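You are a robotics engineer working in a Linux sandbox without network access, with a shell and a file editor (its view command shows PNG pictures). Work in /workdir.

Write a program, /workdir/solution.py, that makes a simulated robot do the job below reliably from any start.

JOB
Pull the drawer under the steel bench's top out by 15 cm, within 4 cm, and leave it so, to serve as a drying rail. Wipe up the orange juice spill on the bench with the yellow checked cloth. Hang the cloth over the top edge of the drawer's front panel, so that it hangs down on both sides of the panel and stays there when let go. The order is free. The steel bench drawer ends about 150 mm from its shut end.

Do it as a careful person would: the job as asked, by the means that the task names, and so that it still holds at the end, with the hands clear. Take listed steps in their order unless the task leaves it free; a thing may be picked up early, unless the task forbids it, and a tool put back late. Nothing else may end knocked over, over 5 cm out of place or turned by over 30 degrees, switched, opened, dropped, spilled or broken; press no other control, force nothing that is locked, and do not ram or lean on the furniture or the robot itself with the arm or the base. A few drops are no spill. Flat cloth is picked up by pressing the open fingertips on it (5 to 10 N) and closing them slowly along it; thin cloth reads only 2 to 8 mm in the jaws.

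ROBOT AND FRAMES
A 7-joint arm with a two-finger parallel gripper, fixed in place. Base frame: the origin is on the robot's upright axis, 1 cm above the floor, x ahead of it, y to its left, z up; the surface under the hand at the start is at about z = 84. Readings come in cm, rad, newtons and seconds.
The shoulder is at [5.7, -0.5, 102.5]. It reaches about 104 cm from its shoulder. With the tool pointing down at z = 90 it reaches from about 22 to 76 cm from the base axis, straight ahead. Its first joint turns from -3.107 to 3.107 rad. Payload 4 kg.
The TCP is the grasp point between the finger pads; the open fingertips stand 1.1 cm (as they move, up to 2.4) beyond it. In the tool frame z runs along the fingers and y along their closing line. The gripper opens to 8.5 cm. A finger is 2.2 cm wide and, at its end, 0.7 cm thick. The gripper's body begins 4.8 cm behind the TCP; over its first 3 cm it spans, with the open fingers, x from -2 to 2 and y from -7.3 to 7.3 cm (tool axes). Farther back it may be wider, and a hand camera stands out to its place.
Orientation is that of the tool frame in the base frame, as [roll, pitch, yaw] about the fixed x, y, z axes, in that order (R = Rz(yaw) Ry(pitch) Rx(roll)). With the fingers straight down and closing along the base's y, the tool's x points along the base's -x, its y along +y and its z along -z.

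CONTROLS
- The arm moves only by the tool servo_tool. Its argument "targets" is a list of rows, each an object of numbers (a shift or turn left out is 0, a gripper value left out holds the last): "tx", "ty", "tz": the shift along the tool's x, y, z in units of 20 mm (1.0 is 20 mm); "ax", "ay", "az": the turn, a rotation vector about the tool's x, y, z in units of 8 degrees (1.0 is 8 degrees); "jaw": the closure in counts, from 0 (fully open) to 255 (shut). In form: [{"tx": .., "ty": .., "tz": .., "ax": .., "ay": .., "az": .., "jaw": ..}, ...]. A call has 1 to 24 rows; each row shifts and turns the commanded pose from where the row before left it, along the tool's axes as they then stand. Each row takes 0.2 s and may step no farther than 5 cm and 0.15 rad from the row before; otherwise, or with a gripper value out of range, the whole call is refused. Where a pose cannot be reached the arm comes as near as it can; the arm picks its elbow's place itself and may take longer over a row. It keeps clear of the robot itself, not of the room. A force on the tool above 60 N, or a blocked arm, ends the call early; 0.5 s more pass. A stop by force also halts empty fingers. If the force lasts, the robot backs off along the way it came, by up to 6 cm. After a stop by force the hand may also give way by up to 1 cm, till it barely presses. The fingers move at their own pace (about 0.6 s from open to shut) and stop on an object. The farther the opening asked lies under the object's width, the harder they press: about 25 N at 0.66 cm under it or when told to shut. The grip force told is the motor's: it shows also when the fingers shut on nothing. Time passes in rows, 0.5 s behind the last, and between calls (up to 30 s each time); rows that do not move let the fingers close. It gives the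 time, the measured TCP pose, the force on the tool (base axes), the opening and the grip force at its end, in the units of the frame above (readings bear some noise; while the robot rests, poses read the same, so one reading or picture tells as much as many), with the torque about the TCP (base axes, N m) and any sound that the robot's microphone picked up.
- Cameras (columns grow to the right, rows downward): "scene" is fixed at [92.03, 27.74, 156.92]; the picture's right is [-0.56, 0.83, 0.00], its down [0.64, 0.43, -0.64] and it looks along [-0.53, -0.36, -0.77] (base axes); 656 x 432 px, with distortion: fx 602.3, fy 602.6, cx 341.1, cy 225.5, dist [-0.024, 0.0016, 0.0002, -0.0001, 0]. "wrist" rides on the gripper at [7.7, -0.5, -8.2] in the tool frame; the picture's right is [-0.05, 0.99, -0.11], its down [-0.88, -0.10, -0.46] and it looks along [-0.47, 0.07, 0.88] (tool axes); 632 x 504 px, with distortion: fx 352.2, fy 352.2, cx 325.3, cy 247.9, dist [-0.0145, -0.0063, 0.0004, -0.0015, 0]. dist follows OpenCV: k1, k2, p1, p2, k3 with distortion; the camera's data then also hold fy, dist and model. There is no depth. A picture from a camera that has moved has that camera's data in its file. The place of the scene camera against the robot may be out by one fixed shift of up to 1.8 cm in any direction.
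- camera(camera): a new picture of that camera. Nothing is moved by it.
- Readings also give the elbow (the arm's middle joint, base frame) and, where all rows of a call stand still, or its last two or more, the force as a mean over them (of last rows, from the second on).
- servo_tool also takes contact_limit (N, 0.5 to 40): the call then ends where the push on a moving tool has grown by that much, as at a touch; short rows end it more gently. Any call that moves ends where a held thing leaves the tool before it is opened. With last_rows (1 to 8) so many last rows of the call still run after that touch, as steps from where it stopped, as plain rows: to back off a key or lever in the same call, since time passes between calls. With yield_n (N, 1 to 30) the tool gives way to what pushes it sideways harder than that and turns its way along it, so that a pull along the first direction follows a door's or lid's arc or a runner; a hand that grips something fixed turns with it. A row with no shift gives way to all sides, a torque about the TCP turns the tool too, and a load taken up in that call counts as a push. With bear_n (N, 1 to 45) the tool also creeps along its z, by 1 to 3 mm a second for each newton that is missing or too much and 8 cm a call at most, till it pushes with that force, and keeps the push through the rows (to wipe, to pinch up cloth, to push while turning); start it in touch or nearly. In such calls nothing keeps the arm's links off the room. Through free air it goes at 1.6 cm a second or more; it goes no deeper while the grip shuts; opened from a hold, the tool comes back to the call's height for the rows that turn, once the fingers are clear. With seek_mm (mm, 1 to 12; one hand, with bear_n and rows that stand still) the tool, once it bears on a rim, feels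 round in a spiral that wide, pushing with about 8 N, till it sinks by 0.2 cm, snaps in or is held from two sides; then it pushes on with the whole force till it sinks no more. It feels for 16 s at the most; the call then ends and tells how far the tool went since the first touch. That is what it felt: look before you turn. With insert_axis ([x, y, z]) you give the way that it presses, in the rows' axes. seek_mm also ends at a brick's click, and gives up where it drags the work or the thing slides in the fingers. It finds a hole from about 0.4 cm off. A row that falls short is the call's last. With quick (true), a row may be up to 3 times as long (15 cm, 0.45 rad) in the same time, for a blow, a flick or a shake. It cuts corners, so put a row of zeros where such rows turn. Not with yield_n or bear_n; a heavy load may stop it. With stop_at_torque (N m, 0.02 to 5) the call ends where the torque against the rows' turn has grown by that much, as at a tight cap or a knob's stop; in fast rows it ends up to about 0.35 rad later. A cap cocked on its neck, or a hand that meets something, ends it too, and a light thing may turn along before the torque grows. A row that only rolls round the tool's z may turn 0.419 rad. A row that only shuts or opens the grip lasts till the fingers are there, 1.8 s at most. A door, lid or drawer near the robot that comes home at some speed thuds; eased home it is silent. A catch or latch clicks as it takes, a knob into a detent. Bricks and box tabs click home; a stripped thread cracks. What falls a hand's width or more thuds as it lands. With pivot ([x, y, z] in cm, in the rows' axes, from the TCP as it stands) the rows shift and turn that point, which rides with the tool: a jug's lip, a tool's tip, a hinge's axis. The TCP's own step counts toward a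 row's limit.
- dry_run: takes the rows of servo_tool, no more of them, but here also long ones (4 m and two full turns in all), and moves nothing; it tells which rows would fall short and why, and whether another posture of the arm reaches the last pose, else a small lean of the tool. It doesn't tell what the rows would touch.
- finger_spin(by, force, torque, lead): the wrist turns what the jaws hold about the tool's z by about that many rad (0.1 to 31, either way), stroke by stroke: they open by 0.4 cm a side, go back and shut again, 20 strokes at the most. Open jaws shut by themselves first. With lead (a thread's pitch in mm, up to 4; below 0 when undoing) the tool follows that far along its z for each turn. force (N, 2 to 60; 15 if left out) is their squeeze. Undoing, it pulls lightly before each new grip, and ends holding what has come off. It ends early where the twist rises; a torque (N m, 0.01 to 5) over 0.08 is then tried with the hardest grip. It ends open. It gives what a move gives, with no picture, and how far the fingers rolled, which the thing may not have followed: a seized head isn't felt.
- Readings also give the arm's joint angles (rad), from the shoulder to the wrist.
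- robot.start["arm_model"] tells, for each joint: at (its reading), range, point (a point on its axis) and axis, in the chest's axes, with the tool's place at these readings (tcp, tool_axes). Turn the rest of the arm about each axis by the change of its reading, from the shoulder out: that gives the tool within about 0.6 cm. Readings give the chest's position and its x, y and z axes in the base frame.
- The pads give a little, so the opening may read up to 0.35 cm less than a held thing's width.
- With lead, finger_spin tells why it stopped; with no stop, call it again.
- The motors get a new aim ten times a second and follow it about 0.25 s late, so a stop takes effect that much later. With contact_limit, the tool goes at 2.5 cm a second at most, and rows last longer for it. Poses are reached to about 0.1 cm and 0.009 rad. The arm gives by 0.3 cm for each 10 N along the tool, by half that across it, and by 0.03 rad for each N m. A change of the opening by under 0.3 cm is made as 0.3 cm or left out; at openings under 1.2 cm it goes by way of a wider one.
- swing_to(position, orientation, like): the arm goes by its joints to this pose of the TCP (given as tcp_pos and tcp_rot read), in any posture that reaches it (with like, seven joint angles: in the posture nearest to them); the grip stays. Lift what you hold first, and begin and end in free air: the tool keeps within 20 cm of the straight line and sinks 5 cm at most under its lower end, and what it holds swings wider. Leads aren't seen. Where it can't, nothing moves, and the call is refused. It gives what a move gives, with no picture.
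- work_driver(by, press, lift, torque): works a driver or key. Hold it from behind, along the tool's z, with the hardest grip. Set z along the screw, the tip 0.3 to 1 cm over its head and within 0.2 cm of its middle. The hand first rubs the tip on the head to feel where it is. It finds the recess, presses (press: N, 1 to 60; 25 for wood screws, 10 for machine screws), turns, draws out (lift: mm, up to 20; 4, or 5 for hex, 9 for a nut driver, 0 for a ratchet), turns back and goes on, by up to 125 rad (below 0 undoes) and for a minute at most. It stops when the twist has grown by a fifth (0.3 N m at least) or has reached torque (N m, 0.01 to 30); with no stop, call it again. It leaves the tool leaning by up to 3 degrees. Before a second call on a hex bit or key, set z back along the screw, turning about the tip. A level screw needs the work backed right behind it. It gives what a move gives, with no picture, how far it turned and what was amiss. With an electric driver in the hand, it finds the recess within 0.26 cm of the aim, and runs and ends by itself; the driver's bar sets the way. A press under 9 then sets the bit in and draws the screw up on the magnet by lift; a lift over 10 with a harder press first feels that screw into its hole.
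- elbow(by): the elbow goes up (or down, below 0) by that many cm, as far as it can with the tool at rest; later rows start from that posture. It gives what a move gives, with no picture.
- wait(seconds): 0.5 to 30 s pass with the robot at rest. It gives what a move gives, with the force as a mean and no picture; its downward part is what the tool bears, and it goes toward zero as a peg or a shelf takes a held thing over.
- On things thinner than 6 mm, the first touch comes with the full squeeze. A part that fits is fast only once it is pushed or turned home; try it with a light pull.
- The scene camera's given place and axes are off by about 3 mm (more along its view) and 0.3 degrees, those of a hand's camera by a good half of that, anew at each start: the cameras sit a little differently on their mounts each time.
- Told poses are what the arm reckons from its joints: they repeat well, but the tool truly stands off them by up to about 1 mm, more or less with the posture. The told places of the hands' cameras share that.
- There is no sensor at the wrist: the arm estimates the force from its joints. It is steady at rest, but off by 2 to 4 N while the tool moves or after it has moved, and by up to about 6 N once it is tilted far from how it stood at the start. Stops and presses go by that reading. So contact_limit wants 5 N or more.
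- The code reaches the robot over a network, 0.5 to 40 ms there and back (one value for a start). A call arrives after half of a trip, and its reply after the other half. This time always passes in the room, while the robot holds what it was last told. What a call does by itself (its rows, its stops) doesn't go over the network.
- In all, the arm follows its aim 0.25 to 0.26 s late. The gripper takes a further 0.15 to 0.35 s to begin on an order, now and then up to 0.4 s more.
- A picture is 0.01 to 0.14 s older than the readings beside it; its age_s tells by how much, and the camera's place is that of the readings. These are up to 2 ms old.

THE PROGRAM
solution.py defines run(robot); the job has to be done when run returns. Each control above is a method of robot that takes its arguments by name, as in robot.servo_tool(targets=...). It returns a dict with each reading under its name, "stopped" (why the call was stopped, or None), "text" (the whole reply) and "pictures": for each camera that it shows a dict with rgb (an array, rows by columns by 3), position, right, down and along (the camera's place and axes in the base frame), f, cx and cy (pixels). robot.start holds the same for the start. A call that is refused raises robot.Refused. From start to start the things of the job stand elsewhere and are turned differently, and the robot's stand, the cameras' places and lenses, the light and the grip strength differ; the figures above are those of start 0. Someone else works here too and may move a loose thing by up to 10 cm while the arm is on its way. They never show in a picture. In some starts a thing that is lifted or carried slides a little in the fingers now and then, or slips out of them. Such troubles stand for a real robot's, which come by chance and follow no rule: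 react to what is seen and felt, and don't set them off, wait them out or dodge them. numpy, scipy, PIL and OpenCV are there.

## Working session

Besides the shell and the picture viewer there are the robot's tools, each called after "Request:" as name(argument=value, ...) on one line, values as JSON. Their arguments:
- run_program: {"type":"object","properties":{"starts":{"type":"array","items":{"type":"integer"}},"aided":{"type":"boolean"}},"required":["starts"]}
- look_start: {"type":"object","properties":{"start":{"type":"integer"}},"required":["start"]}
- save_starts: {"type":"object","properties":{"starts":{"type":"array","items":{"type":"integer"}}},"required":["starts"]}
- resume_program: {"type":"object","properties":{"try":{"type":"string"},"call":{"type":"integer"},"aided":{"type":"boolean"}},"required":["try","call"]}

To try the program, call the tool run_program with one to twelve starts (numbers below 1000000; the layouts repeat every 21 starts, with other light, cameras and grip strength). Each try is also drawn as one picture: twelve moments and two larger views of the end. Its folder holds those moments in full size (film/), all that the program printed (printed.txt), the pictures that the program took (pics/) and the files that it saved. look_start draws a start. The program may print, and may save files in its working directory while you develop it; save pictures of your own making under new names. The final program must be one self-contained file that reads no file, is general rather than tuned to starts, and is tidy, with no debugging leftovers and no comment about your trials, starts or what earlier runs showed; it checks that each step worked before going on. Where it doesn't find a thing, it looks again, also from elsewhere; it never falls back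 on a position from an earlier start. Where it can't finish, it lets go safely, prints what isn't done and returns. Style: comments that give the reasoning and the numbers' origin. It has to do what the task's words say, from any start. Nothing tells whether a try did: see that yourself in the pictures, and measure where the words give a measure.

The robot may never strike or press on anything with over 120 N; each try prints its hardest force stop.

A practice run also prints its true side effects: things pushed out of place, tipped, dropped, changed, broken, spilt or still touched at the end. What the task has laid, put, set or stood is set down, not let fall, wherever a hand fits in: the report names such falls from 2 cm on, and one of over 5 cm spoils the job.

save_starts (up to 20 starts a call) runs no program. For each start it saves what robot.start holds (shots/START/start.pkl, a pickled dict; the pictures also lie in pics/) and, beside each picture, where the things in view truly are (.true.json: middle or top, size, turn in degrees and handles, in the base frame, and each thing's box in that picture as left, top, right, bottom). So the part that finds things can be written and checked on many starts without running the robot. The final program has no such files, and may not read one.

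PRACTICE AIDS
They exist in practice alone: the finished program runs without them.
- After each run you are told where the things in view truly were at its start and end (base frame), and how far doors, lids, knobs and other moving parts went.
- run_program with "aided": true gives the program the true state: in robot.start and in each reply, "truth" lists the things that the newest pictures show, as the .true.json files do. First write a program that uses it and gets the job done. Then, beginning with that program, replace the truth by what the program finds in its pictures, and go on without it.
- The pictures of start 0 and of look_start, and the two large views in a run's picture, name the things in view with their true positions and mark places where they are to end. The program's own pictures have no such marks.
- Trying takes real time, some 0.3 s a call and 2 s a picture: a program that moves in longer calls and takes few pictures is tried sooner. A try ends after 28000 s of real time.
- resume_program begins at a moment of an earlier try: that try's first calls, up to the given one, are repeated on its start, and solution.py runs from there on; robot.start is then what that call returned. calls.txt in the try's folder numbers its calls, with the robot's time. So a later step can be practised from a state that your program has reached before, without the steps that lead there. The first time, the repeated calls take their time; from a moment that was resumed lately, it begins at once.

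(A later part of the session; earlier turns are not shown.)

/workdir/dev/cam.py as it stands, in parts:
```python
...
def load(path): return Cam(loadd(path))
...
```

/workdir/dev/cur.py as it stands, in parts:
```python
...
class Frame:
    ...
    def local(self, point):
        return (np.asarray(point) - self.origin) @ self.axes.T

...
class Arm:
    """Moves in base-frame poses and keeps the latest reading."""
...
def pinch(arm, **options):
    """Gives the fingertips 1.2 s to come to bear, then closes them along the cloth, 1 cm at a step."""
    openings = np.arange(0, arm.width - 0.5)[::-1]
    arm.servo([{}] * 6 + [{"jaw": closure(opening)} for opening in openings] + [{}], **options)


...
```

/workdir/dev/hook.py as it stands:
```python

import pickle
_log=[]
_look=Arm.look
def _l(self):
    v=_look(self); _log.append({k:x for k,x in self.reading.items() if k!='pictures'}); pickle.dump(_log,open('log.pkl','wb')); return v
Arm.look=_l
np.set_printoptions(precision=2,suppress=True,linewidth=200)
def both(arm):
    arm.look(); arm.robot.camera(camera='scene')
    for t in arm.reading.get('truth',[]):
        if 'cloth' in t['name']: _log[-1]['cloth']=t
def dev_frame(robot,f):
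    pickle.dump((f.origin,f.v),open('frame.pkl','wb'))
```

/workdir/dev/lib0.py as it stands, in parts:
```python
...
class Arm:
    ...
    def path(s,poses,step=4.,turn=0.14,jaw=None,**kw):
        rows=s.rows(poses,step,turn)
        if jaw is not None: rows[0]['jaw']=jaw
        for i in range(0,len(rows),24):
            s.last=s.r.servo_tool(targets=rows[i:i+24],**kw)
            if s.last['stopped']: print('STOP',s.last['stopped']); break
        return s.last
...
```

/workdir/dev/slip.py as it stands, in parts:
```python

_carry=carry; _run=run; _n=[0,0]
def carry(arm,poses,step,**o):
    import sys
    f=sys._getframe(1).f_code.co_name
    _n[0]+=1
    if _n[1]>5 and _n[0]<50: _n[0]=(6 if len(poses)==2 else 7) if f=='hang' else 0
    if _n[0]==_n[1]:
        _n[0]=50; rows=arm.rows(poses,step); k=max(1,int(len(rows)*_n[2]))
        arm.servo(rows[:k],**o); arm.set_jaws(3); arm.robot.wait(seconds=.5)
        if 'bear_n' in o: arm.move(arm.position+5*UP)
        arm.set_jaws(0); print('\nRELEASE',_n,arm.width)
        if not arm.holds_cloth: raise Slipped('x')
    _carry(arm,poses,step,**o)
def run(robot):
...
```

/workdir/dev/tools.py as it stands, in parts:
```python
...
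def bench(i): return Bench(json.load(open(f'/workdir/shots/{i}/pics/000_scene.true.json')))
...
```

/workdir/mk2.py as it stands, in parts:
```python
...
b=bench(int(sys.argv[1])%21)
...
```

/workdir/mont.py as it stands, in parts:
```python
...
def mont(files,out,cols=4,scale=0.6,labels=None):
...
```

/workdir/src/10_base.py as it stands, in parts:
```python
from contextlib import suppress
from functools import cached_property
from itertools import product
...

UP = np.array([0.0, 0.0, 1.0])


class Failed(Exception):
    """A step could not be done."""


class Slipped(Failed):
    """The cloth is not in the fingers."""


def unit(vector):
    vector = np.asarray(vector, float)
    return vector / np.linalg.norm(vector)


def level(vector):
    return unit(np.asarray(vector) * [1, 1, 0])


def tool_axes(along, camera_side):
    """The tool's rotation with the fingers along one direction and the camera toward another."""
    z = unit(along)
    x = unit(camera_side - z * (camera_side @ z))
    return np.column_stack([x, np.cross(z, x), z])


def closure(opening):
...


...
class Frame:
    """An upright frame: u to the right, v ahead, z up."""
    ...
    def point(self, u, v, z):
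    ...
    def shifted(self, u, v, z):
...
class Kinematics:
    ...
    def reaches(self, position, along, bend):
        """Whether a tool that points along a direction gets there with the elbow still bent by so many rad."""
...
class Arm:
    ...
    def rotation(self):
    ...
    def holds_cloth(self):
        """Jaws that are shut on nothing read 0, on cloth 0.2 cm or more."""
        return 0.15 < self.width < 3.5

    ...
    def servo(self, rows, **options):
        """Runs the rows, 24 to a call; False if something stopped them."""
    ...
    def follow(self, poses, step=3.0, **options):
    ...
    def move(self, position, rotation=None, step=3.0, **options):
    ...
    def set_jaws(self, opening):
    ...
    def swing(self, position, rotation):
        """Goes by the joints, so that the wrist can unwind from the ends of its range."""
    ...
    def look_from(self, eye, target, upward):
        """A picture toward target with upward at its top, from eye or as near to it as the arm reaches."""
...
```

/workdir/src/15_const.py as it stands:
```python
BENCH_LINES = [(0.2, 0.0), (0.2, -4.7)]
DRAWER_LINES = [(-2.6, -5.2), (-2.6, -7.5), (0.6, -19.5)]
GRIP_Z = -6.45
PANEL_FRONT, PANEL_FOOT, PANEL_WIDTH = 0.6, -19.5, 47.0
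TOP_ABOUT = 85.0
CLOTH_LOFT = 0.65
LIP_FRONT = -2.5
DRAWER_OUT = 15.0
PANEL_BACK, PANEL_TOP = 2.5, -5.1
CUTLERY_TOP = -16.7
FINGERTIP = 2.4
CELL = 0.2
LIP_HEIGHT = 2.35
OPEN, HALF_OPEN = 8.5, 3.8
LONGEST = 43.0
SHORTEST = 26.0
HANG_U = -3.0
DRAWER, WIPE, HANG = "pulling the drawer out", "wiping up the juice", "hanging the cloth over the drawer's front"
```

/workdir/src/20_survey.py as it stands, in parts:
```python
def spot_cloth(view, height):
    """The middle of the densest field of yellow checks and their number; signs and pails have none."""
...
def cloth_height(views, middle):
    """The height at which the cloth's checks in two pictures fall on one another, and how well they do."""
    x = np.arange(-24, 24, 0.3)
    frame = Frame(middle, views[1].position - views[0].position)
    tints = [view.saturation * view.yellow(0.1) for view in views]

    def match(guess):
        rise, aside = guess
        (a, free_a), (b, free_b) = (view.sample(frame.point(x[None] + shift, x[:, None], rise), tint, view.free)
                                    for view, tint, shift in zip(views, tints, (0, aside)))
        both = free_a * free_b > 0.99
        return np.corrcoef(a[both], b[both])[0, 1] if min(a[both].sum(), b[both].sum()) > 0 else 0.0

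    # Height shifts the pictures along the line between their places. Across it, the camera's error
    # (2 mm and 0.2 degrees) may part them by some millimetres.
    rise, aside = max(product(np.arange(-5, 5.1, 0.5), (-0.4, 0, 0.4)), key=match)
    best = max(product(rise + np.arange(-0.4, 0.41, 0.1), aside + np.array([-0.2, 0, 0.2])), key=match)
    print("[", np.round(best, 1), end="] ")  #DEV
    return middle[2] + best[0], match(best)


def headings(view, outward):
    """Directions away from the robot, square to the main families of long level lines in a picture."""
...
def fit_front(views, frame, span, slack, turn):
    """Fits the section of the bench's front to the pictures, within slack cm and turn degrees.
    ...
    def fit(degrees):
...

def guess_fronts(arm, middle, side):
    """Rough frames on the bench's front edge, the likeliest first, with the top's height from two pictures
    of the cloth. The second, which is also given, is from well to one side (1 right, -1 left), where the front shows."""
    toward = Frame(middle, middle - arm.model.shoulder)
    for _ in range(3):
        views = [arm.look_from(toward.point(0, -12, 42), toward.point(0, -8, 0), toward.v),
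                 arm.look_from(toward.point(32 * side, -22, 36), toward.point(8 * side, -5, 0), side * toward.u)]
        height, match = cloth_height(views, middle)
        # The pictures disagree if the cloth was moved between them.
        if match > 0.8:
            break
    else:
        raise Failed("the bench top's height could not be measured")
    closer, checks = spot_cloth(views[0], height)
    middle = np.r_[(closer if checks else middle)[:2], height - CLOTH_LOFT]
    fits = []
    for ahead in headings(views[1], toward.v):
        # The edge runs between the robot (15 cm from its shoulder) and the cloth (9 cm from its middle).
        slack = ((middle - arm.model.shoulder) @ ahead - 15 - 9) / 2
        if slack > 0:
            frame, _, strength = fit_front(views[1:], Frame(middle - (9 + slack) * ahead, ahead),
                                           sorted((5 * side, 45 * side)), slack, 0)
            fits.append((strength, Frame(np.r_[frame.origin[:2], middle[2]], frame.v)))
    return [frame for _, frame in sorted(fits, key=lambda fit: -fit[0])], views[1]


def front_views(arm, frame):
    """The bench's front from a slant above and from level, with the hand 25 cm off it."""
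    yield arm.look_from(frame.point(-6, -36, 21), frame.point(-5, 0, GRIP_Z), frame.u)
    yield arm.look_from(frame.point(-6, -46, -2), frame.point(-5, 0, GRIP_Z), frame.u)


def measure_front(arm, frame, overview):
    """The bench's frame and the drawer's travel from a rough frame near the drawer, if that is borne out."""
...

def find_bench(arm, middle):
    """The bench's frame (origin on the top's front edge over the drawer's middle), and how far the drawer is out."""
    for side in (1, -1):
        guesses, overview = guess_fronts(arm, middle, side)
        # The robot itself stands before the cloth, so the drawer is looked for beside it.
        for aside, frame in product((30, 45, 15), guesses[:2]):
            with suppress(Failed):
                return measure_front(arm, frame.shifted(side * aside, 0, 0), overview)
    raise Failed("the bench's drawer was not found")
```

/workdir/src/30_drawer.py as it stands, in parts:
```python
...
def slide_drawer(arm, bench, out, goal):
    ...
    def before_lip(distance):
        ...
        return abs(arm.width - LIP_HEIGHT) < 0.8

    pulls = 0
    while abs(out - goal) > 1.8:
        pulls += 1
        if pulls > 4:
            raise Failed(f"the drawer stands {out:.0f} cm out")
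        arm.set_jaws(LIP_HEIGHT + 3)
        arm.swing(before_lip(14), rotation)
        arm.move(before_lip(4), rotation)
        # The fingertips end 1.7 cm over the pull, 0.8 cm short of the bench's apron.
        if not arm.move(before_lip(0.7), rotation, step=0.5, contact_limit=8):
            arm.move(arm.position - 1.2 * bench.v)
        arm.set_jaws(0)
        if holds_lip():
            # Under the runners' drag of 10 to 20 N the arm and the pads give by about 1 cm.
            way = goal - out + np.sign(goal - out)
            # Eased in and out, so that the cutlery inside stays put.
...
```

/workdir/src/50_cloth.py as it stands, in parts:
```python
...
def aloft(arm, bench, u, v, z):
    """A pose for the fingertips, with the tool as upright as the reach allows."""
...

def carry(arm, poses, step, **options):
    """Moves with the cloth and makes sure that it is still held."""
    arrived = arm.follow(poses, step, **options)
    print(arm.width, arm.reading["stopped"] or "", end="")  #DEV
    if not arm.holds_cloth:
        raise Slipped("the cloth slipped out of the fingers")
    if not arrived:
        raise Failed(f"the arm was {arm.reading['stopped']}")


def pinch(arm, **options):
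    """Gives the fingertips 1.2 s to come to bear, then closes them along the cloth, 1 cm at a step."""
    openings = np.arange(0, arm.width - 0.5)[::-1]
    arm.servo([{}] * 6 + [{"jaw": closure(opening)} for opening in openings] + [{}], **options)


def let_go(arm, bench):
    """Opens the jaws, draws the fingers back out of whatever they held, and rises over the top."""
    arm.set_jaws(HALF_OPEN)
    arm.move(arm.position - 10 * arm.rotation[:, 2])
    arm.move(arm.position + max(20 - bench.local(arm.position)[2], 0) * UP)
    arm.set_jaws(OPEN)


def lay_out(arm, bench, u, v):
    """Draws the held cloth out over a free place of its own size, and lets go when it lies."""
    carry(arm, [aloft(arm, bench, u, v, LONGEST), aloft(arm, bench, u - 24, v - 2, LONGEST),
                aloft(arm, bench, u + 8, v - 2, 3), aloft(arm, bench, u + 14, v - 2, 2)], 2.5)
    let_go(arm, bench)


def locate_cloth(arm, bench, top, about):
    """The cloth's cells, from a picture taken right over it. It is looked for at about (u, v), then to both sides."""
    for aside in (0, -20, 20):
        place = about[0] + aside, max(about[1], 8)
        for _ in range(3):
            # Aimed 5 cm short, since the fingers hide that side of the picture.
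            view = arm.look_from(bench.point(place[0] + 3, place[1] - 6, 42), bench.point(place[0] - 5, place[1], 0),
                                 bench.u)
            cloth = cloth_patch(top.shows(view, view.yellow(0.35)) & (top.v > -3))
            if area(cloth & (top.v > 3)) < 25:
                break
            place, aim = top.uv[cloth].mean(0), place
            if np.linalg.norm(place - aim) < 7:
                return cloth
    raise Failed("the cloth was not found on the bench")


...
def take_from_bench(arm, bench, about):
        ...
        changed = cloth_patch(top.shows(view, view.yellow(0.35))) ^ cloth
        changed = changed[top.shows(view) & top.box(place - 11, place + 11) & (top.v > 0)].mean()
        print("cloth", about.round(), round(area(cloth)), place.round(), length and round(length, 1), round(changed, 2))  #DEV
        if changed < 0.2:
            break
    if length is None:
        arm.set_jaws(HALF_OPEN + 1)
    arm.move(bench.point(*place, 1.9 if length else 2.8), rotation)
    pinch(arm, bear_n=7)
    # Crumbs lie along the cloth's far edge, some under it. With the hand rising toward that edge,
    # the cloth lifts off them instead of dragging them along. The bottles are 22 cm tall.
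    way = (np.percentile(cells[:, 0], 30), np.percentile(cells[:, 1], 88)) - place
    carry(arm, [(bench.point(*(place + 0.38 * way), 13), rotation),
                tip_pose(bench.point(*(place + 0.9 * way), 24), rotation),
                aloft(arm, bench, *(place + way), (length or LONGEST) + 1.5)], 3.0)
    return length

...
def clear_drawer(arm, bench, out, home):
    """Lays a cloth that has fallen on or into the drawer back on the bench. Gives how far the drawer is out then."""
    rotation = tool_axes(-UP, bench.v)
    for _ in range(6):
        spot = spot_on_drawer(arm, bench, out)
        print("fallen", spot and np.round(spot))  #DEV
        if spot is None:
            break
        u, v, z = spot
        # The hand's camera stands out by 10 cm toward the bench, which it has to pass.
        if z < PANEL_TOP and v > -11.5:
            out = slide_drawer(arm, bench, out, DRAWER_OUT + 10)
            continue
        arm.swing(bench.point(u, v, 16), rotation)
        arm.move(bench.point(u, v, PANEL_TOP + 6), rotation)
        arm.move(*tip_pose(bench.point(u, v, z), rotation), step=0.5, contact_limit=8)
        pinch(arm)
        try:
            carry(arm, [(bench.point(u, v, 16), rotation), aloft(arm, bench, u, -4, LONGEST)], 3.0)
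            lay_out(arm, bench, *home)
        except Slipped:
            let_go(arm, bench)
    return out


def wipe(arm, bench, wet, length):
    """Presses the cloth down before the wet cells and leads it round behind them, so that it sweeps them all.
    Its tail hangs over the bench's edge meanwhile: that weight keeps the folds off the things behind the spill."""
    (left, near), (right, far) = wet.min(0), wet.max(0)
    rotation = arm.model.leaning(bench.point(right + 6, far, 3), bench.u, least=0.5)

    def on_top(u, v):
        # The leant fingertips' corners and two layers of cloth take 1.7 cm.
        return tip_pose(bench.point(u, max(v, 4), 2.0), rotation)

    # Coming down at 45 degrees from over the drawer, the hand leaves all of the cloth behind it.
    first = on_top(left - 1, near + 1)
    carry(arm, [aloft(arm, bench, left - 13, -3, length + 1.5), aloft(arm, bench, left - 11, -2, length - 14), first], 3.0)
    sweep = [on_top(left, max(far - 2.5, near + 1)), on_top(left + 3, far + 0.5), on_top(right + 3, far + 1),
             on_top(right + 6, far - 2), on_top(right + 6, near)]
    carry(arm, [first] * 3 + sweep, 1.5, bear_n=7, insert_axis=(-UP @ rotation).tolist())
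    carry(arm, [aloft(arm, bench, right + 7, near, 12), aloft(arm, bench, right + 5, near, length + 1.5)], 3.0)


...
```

```bash
cd /workdir && sed -i 's/(-0.4, 0, 0.4)), key=match/(-0.5, 0, 0.5)), key=match/; s/aside + np.array(\[-0.2, 0, 0.2\])/aside + np.array([-0.25, 0, 0.25])/' src/20_survey.py; sed -n 40,85p runs/024_start19/calls.txt; ls runs/024_start19/pics | grep png | tr '\n' ' '; cat mk2.py
```

```text
40 73.3 s camera
41 74.7 s servo_tool
42 75.4 s servo_tool
43 76.2 s servo_tool
44 77.7 s servo_tool
45 80.6 s swing_to
46 80.6 s camera
47 82.8 s swing_to
48 82.8 s camera
49 84.9 s swing_to
50 84.9 s camera
51 90.4 s swing_to
52 91.8 s servo_tool
53 91.8 s camera
54 93.0 s servo_tool
55 93.7 s servo_tool
56 98.1 s servo_tool
57 101.4 s servo_tool
58 102.3 s servo_tool
59 107.7 s servo_tool
60 112.6 s servo_tool
61 114.0 s servo_tool
62 115.3 s servo_tool
63 116.6 s servo_tool
64 118.1 s servo_tool
65 120.0 s swing_to
66 120.1 s camera
67 122.9 s swing_to
68 124.0 s servo_tool
69 124.1 s camera
70 125.1 s servo_tool
71 128.0 s servo_tool
72 132.4 s servo_tool
73 132.4 s camera
74 132.4 s camera
75 133.8 s servo_tool
76 135.0 s servo_tool
77 135.8 s servo_tool
78 137.3 s servo_tool
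79 140.4 s swing_to
80 140.5 s camera
81 142.5 s swing_to
82 142.5 s camera
83 144.4 s swing_to
84 144.4 s camera
85 147.5 s swing_to
000_scene.png 000_wrist.png 003_wrist.png 005_wrist.png 008_wrist.png 010_wrist.png 012_wrist.png 027_wrist.png 029_wrist.png 032_wrist.png 034_wrist.png 037_wrist.png 040_wrist.png 049_wrist.png 050_scene.png 057_wrist.png 059_wrist.png 061_wrist.png 065_wrist.png 082_wrist.png 085_wrist.png 090_wrist.png 091_scene.png 098_wrist.png 100_wrist.png 102_wrist.png 106_wrist.png 111_wrist.png 112_scene.png 118_wrist.png 121_wrist.png 123_wrist.png 126_wrist.png 139_wrist.png 146_wrist.png 148_wrist.png 149_scene.png 152_wrist.png 153_scene.png 158_wrist.png 159_wrist.png 160_scene.png 162_wrist.png 163_scene.png 165_wrist.png import sys,glob; sys.path.insert(0,'dev')
from tools import *
b=bench(int(sys.argv[1])%21)
s=''.join(open(f).read() for f in sorted(glob.glob('src/*.py')))+open('dev/hook.py').read()
s+=f'\nb=Frame({b.o.tolist()},{b.v.tolist()}).shifted(0,2.5,6.6)\n'+open(sys.argv[2]).read()
open('solution.py','w').write(s)
```

```bash
cd /workdir && cat > dev/r1.py <<'E'
def run(robot):
    arm=Arm(robot)
    print(robot.start['text'])
    both(arm)
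    for k in range(3):
        pinch(arm,bear_n=7)
        print(arm.reading['text'], arm.reading['stopped'], b.local(arm.position))
        both(arm)
        if arm.width<2: break
E
python mk2.py 19 dev/r1.py
```

```text
(no output)
```

Request:
resume_program(try="024_start19", call=70)

```text
start 19: the program crashed; ended at 125 s after 0 calls; force stops 0; side effects: cloth was laid on the spill, not wiped over it; picture: runs/025_start19/film.png
truly, at the start (base frame, cm): steel bench drawer middle [70.6, 49.2, 71.6], slid to 0.0 (shut 0.0, open 60.5); cleaning cloth middle [39.3, 45.2, 86.1], its own corners [[21.3, 30.0, 85.5], [53.6, 27.5, 85.6], [56.6, 59.7, 86.1], [24.5, 62.1, 86.3]], 100% lying open
truly, at the end (base frame, cm): steel bench drawer middle [69.6, 34.4, 71.6], slid to 14.88 (shut 0.0, open 60.5); cleaning cloth middle [36.9, 45.4, 86.7], its own corners [[60.5, 41.5, 86.9], [29.2, 35.5, 86.0], [25.5, 49.1, 86.0], [31.9, 32.6, 86.1]], 45% lying open; used paper cup middle [67.2, 58.6, 88.7], turned -45.0 degrees; teaspoon middle [54.9, 29.5, 68.4], turned 86.0 degrees; teaspoon middle [58.6, 29.2, 68.4], turned 86.0 degrees; teaspoon middle [51.4, 30.5, 68.4], turned 95.0 degrees; teaspoon middle [62.3, 29.0, 68.4], turned 86.0 degrees; teaspoon middle [66.0, 28.7, 68.4], turned 86.0 degrees; fork middle [71.3, 30.4, 68.7], turned 86.0 degrees; fork middle [75.1, 30.1, 68.7], turned 86.0 degrees; fork middle [78.9, 29.9, 68.7], turned 86.0 degrees; used fork middle [83.4, 60.3, 86.8], turned -8.0 degrees; pump bottle of dish soap middle [55.1, 75.5, 92.6], turned -62.0 degrees; fork middle [82.7, 29.6, 68.7], turned 86.0 degrees; pump bottle of dish soap pump middle [54.6, 76.4, 101.6], slid to -0.0 (shut 0.0, open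 1.3); used teaspoon middle [83.7, 65.8, 86.5], turned 4.0 degrees
truly, parts that move: steel bench drawer slides from 0 (shut) to 605 (open) mm: 0 at the start, 0 to 148.8 on the way, 148.8 at the end; cleaning pail handle turns from 93 (shut) to -93 (open) degrees: 93 at the start, 93 to 93 on the way, 93 at the end; pump bottle of dish soap pump slides from 0 (shut) to 13 (open) mm: -0 at the start, -0 to -0 on the way, -0 at the end
Traceback (most recent call last):
  File "solution.py", line 930, in run
    arm=Arm(robot)
  File "solution.py", line 202, in __init__
    camera = View(robot.start["pictures"]["wrist"])
                  ~~~~~~~~~~~~~~~~~~~~~~~^^^^^^^^^
KeyError: 'wrist'
```

```bash
cd /workdir && sed -i 's/^    arm=Arm(robot)/    robot.start["pictures"]=robot.camera(camera="wrist")["pictures"]; arm=Arm(robot)/' dev/r1.py && python mk2.py 19 dev/r1.py
```

```text
(no output)
```

Request:
resume_program(try="024_start19", call=70)

```text
start 19: the program ran to its end; ended at 132 s after 6 calls; force stops 0; side effects: cloth is still touched; cloth was laid on the spill, not wiped over it; picture: runs/026_start19/film.png
truly, at the start (base frame, cm): steel bench drawer middle [70.6, 49.2, 71.6], slid to 0.0 (shut 0.0, open 60.5); cleaning cloth middle [39.3, 45.2, 86.1], its own corners [[21.3, 30.0, 85.5], [53.6, 27.5, 85.6], [56.6, 59.7, 86.1], [24.5, 62.1, 86.3]], 100% lying open
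truly, at the end (base frame, cm): steel bench drawer middle [69.6, 34.4, 71.6], slid to 14.88 (shut 0.0, open 60.5); cleaning cloth middle [37.0, 45.3, 86.7], its own corners [[59.8, 43.4, 86.6], [29.2, 35.6, 86.0], [25.6, 49.2, 86.0], [31.7, 32.6, 86.1]], 45% lying open; used paper cup middle [67.2, 58.6, 88.7], turned -45.0 degrees; teaspoon middle [58.6, 29.2, 68.4], turned 86.0 degrees; teaspoon middle [54.9, 29.5, 68.4], turned 86.0 degrees; teaspoon middle [51.4, 30.5, 68.4], turned 95.0 degrees; teaspoon middle [62.3, 29.0, 68.4], turned 86.0 degrees; teaspoon middle [66.0, 28.7, 68.4], turned 86.0 degrees; fork middle [71.3, 30.4, 68.7], turned 86.0 degrees; fork middle [75.1, 30.1, 68.7], turned 86.0 degrees; fork middle [78.9, 29.9, 68.7], turned 86.0 degrees; used fork middle [83.4, 60.3, 86.8], turned -8.0 degrees; pump bottle of dish soap middle [55.1, 75.5, 92.6], turned -62.0 degrees; fork middle [82.7, 29.6, 68.7], turned 86.0 degrees; pump bottle of dish soap pump middle [54.6, 76.4, 101.6], slid to -0.0 (shut 0.0, open 1.3); used teaspoon middle [83.7, 65.8, 86.5], turned 4.0 degrees
truly, parts that move: steel bench drawer slides from 0 (shut) to 605 (open) mm: 0 at the start, 0 to 148.8 on the way, 148.8 at the end; pump bottle of dish soap pump slides from 0 (shut) to 13 (open) mm: -0 at the start, -0 to -0 on the way, -0 at the end
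time_s: 125.1
tcp_pos: [57.55, 42.89, 87.69]
tcp_rot: [-3.14, -0.004, 0.29]
ft_force: [-0.2, 0.1, -0.3]
ft_torque: [-0.14, -0.07, -0.04]
width: 8.51
finger_force: 0.1
joint angles: [0.691, 1.028, -0.002, 0.721, 0.002, 1.389, -0.403]
elbow: [34.1, 22.58, 124.19]
joints allow a turn about the tool's z of: [2.793, -3.665]
chest position: [0.0, -0.0, 102.47]
chest axes: [[1.0, 0.0, 0.0], [0.0, 1.0, 0.0], [0.0, 0.0, 1.0]]
time_s: 131.8
tcp_pos: [57.7, 42.88, 88.2]
tcp_rot: [-3.141, -0.007, 0.29]
ft_force: [-1.2, 0.8, 7.6]
mean force: [-1.26, -0.05, 7.7]
ft_torque: [-0.43, -0.16, 0.0]
width: 0.45
finger_force: 35.5
joint angles: [0.691, 1.026, -0.002, 0.71, 0.003, 1.4, -0.403]
elbow: [34.09, 22.48, 124.31]
joints allow a turn about the tool's z of: [2.793, -3.665]
chest position: [-0.01, -0.01, 102.47]
chest axes: [[1.0, 0.0, 0.0001], [0.0, 1.0, 0.0001], [-0.0001, -0.0001, 1.0]] None [-12.43  13.36   2.4 ]
```

```bash
cd /workdir && f=$(ls runs/024_start16/pics/*.png | tail -22 | head -12); python mont.py m1.png 4 0.55 $f; python - <<'E'
import pickle,numpy as np
log=pickle.load(open('/workdir/runs/024_start16/log.pkl','rb'))
print(len(log))
E
```

```text
75
```

View /workdir/m1.png

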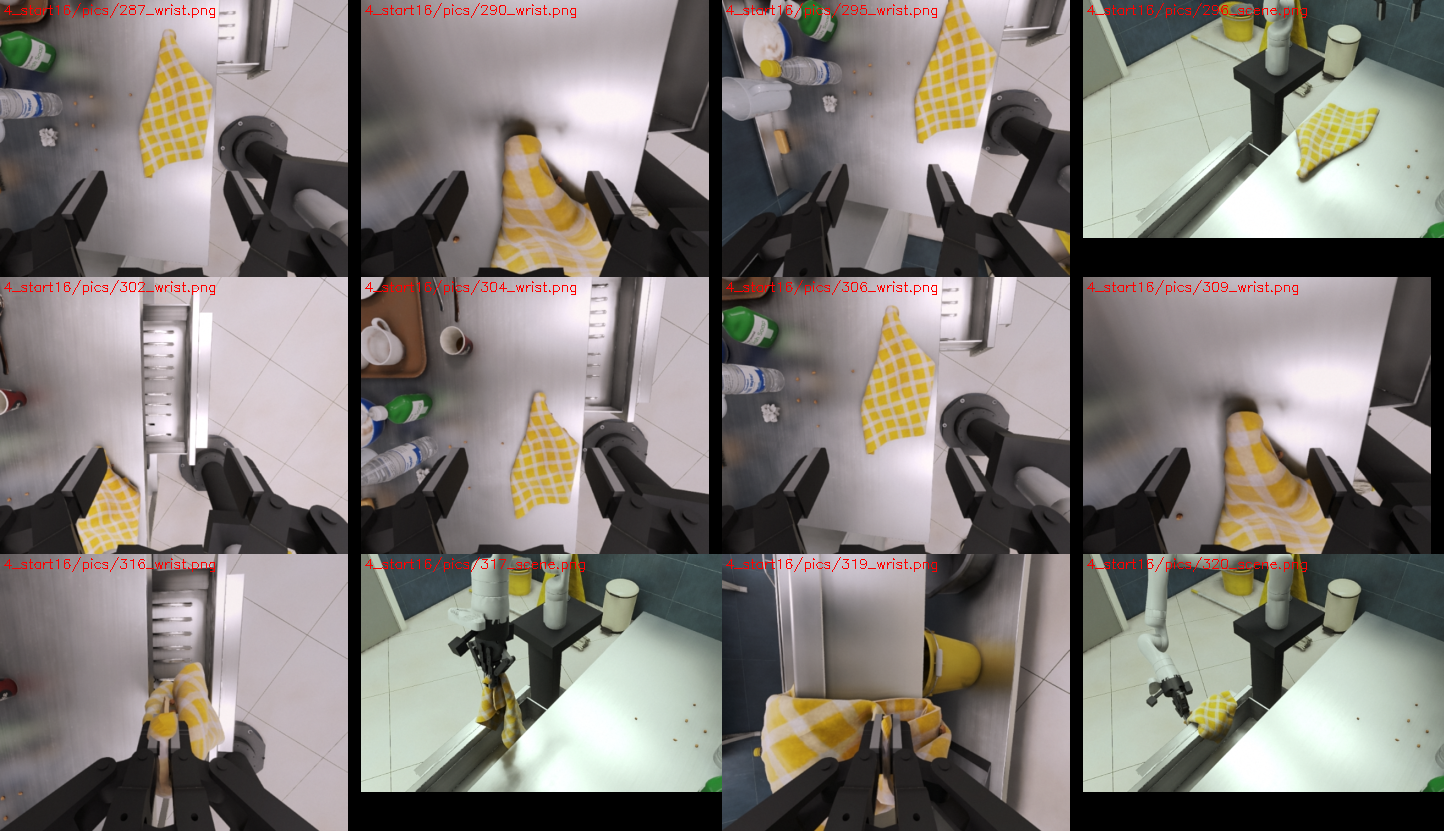

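```bash
cd /workdir && ls runs/024_start16/pics/*.png | tail -11 | xargs -n1 basename | tr '\n' ' '; python - <<'E'
import cv2,sys
sys.path.insert(0,'/workdir')
from mont import mont
import glob
fs=sorted(glob.glob('/workdir/runs/024_start16/pics/*scene.png'))[-4:]
mont([cv2.imread(f)[150:420,80:380] for f in fs],'/workdir/m1.png',4,1.25)
E
```

```text
320_scene.png 325_wrist.png 326_wrist.png 327_scene.png 329_wrist.png 330_scene.png 332_wrist.png 334_wrist.png 336_wrist.png 338_wrist.png 340_wrist.png 
```

View /workdir/m1.png

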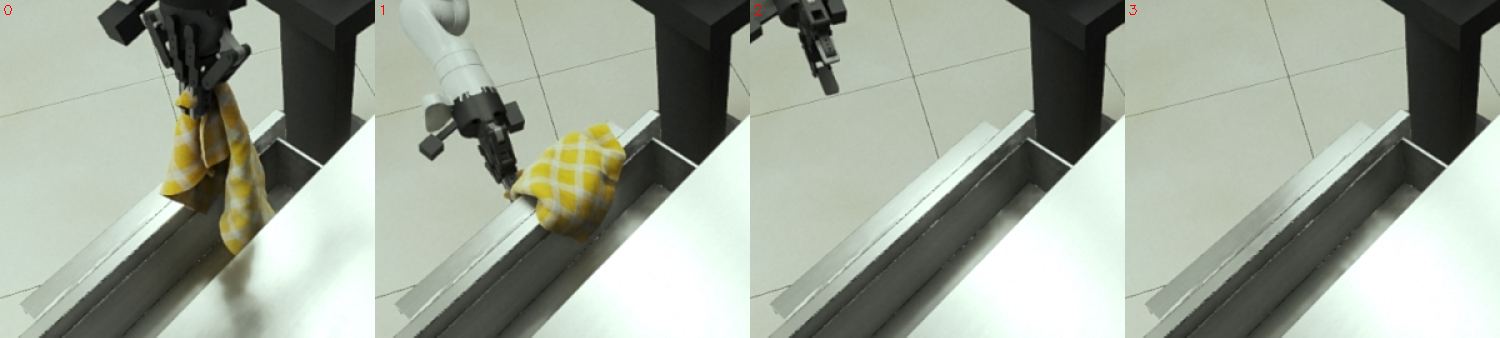

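```bash
cd /workdir && cp -r src src_v2 && python - <<'E'
def edit(p,pairs):
    s=open(p).read()
    for a,b in pairs:
        assert s.count(a)==1,(p,a,s.count(a))
        s=s.replace(a,b)
    open(p,'w').write(s)

edit('src/10_base.py',[
('from contextlib import suppress\n','''"""Pulls the bench's drawer out, wipes up the juice with the cloth, and hangs the cloth over the drawer's front.

The hand's camera finds the cloth by its checks and, seeing it from two places, the height of the top. The section of
the bench's front is then fitted to the long edges in the pictures. That gives the frame in which all moves are
planned: its origin is on the top's front edge over the drawer's middle, u runs to the right, v into the bench and z up.
Lengths are in cm, angles in rad and forces in N.
"""
from contextlib import suppress
'''),
('UP = np.array([0.0, 0.0, 1.0])\n','''UP = np.array([0.0, 0.0, 1.0])

# From the job's words and the robot's data.
DRAWER, WIPE, HANG = "pulling the drawer out", "wiping up the juice", "hanging the cloth over the drawer's front"
DRAWER_OUT = 15.0
TOP_ABOUT = 85.0  # the top at about 84 and the cloth on it; only a guess to aim the first pictures by
OPEN = 8.5
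HALF_OPEN = 3.8  # twice the thickest bunch of cloth
FINGERTIP = 2.4  # how far the shut fingers stand beyond the TCP
CLOTH_PRESS = 7  # the middle of the 5 to 10 N that flat cloth is pinched with

# The bench's make, triangulated from pictures of it: in its own frame, with the drawer shut.
PANEL_FRONT, PANEL_BACK = 0.6, 2.5
PANEL_TOP, PANEL_FOOT = -5.1, -19.5
PANEL_WIDTH = 47.0
LIP_FRONT, LIP_MIDDLE, LIP_HEIGHT = -2.5, -6.45, 2.35  # the pull, a folded lip along the panel's top
CUTLERY_TOP = -16.7  # what lies on the drawer's floor
BENCH_LINES = [(0.2, 0.0), (0.2, -4.7)]  # (v, z) of the upper and the lower edge of the top's apron
DRAWER_LINES = [(-2.6, -5.2), (-2.6, -7.5), (PANEL_FRONT, PANEL_FOOT)]  # the lip's two edges and the panel's foot

# The cloth is a square of about 32 cm.
CLOTH_LOFT = 0.65  # how far its wavy face lies over the top
LONGEST = 43.0  # how far it stretches from a pinch just inside a corner
SHORTEST = 26.0  # what it takes to span the panel with its lip (5 cm) and to hang 10 cm down on both sides

CELL = 0.2  # the grain of maps: two pixels of the hand's camera at 35 cm
'''),
('''class Slipped(Failed):
    """The cloth is not in the fingers."""''','''class Interrupted(Failed):
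    """A move with the cloth came to nothing: the cloth slipped out, or the arm was stopped."""'''),
('''        """Jaws that are shut on nothing read 0, on cloth 0.2 cm or more."""
        return 0.15 < self.width < 3.5''','''        """Shut jaws press with some 25 N; on nothing they read 0, on cloth 0.2 cm or more."""
        return self.width > 0.15 and self.reading["finger_force"] > 5'''),
])
import os; os.remove('src/15_const.py')

s=open('src/20_survey.py').read()
a=s.index('def guess_fronts'); b=s.index('def front_views')
s=s[:a]+'''def overlook(arm, middle, side):
    """Looks at the cloth from above, then from well to one side (1 right, -1 left), where the bench's front shows too.
    Gives the cloth's middle, its height now measured, and that second picture."""
    for back in (12, 8, 16):
        toward = Frame(middle, middle - arm.model.shoulder)
        views = [arm.look_from(toward.point(0, -back, 42), toward.point(0, -8, 0), toward.v),
                 arm.look_from(toward.point(32 * side, -back - 10, 36), toward.point(8 * side, -5, 0), side * toward.u)]
        height, match = cloth_height(views, middle)
        # The pictures disagree if the cloth was moved between them; then they are taken anew.
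        agreed = match > 0.8
        seen, checks = spot_cloth(views[0], height if agreed else TOP_ABOUT)
        if checks:
            middle = seen
            if agreed:
                return middle, views[1]
    raise Failed("the bench top's height could not be measured")


def guess_fronts(overview, cloth, shoulder, side):
    """Rough frames on the bench's front edge, the likeliest first."""
    middle = cloth - CLOTH_LOFT * UP
    fits = []
    for ahead in headings(overview, level(middle - shoulder)):
        # The edge runs between the robot (15 cm from its shoulder) and the cloth (9 cm from its middle).
        slack = ((middle - shoulder) @ ahead - 15 - 9) / 2
        if slack > 0:
            frame, _, strength = fit_front([overview], Frame(middle - (9 + slack) * ahead, ahead),
                                           sorted((5 * side, 45 * side)), slack, 0)
            fits.append((strength, Frame(np.r_[frame.origin[:2], middle[2]], frame.v)))
    return [frame for _, frame in sorted(fits, key=lambda fit: -fit[0])]


'''+s[b:]
a=s.index('def find_bench')
s=s[:a]+'''def find_bench(arm, cloth):
    """The bench's frame and how far the drawer is out, beginning with a rough place of the cloth."""
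    for side in (1, -1, 1):
        cloth, overview = overlook(arm, cloth, side)
        guesses = guess_fronts(overview, cloth, arm.model.shoulder, side)
        # The robot itself stands before the cloth, so the drawer is looked for beside it.
        for aside, frame in product((30, 45, 15), guesses[:2]):
            with suppress(Failed):
                return measure_front(arm, frame.shifted(side * aside, 0, 0), overview)
    raise Failed("the bench's drawer was not found")
'''
open('src/20_survey.py','w').write(s)

edit('src/30_drawer.py',[
('''        arm.swing(before_lip(14), rotation)
''','''        # From the front if the arm reaches that far back, else from above.
        from_front = arm.model.reaches(before_lip(14), bench.v, 0.3)
        arm.swing(before_lip(14) if from_front else before_lip(4) + 20 * UP, rotation)
''')])

s=open('src/50_cloth.py').read()
a=s.index('def carry'); b=s.index('def locate_cloth')
s=s[:a]+'''def carry(arm, poses, step, **options):
    """Moves with the cloth and makes sure that it has come along."""
    arrived = arm.holds_cloth and arm.follow(poses, step, **options)
    print(arm.width, arm.reading["stopped"] or "", end="")  #DEV
    if not (arrived and arm.holds_cloth):
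        raise Interrupted("the cloth did not come along")


def pinch(arm, **options):
    """Gives the fingertips 1.2 s to come to bear, then closes them along the cloth, 1 cm at a step."""
    # A fold that springs out from between the pads ends the call, so the closing goes on from there.
    for _ in range(8):
        openings = np.arange(0, max(arm.width - 0.5, 0.5))[::-1]
        if arm.servo([{}] * 6 + [{"jaw": closure(opening)} for opening in openings] + [{}], **options):
            break
        print("PINCH", arm.width, arm.reading["stopped"])  #DEV


def put_down(arm, bench, home):
    """Draws a held cloth out over the free place where it lay at first, and lets go when it lies.
    With or without cloth, the hand ends open and clear of the top."""
    u, v = home
    with suppress(Interrupted):
        carry(arm, [aloft(arm, bench, *bench.local(arm.position)[:2], LONGEST),
                    aloft(arm, bench, u, v, LONGEST), aloft(arm, bench, u - 24, v - 2, LONGEST),
                    aloft(arm, bench, u + 8, v - 2, 3), aloft(arm, bench, u + 14, v - 2, 2)], 2.5)
    arm.set_jaws(HALF_OPEN)
    arm.move(arm.position - 10 * arm.rotation[:, 2])
    arm.move(arm.position + max(20 - bench.local(arm.position)[2], 0) * UP)
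    arm.set_jaws(OPEN)


'''+s[b:]
open('src/50_cloth.py','w').write(s)
edit('src/50_cloth.py',[
('''        try:
            carry(arm, [(bench.point(u, v, 16), rotation), aloft(arm, bench, u, -4, LONGEST)], 3.0)
            lay_out(arm, bench, *home)
        except Slipped:
            let_go(arm, bench)
''','''        with suppress(Interrupted):
            carry(arm, [(bench.point(u, v, 16), rotation), aloft(arm, bench, u, -4, LONGEST)], 3.0)
        put_down(arm, bench, home)
'''),
('pinch(arm, bear_n=7)','pinch(arm, bear_n=CLOTH_PRESS)'),('1.5, bear_n=7,','1.5, bear_n=CLOTH_PRESS,'),
])
edit('src/60_main.py',[
('lay_out(arm, bench, *home)','put_down(arm, bench, home)'),
('except Slipped:','except (Interrupted, arm.robot.Refused):'),
('let_go(arm, bench)','put_down(arm, bench, home)'),
])
E
sed -i 's/GRIP_Z/LIP_MIDDLE/g' src/*.py; sed -i 's/Slipped/Interrupted/' dev/slip.py; sh mk3.sh dev/slip.py; python -m pyflakes solution.py 2>&1 | head; python -c "import solution"
```

```text
python3.13: No module named pyflakes
```

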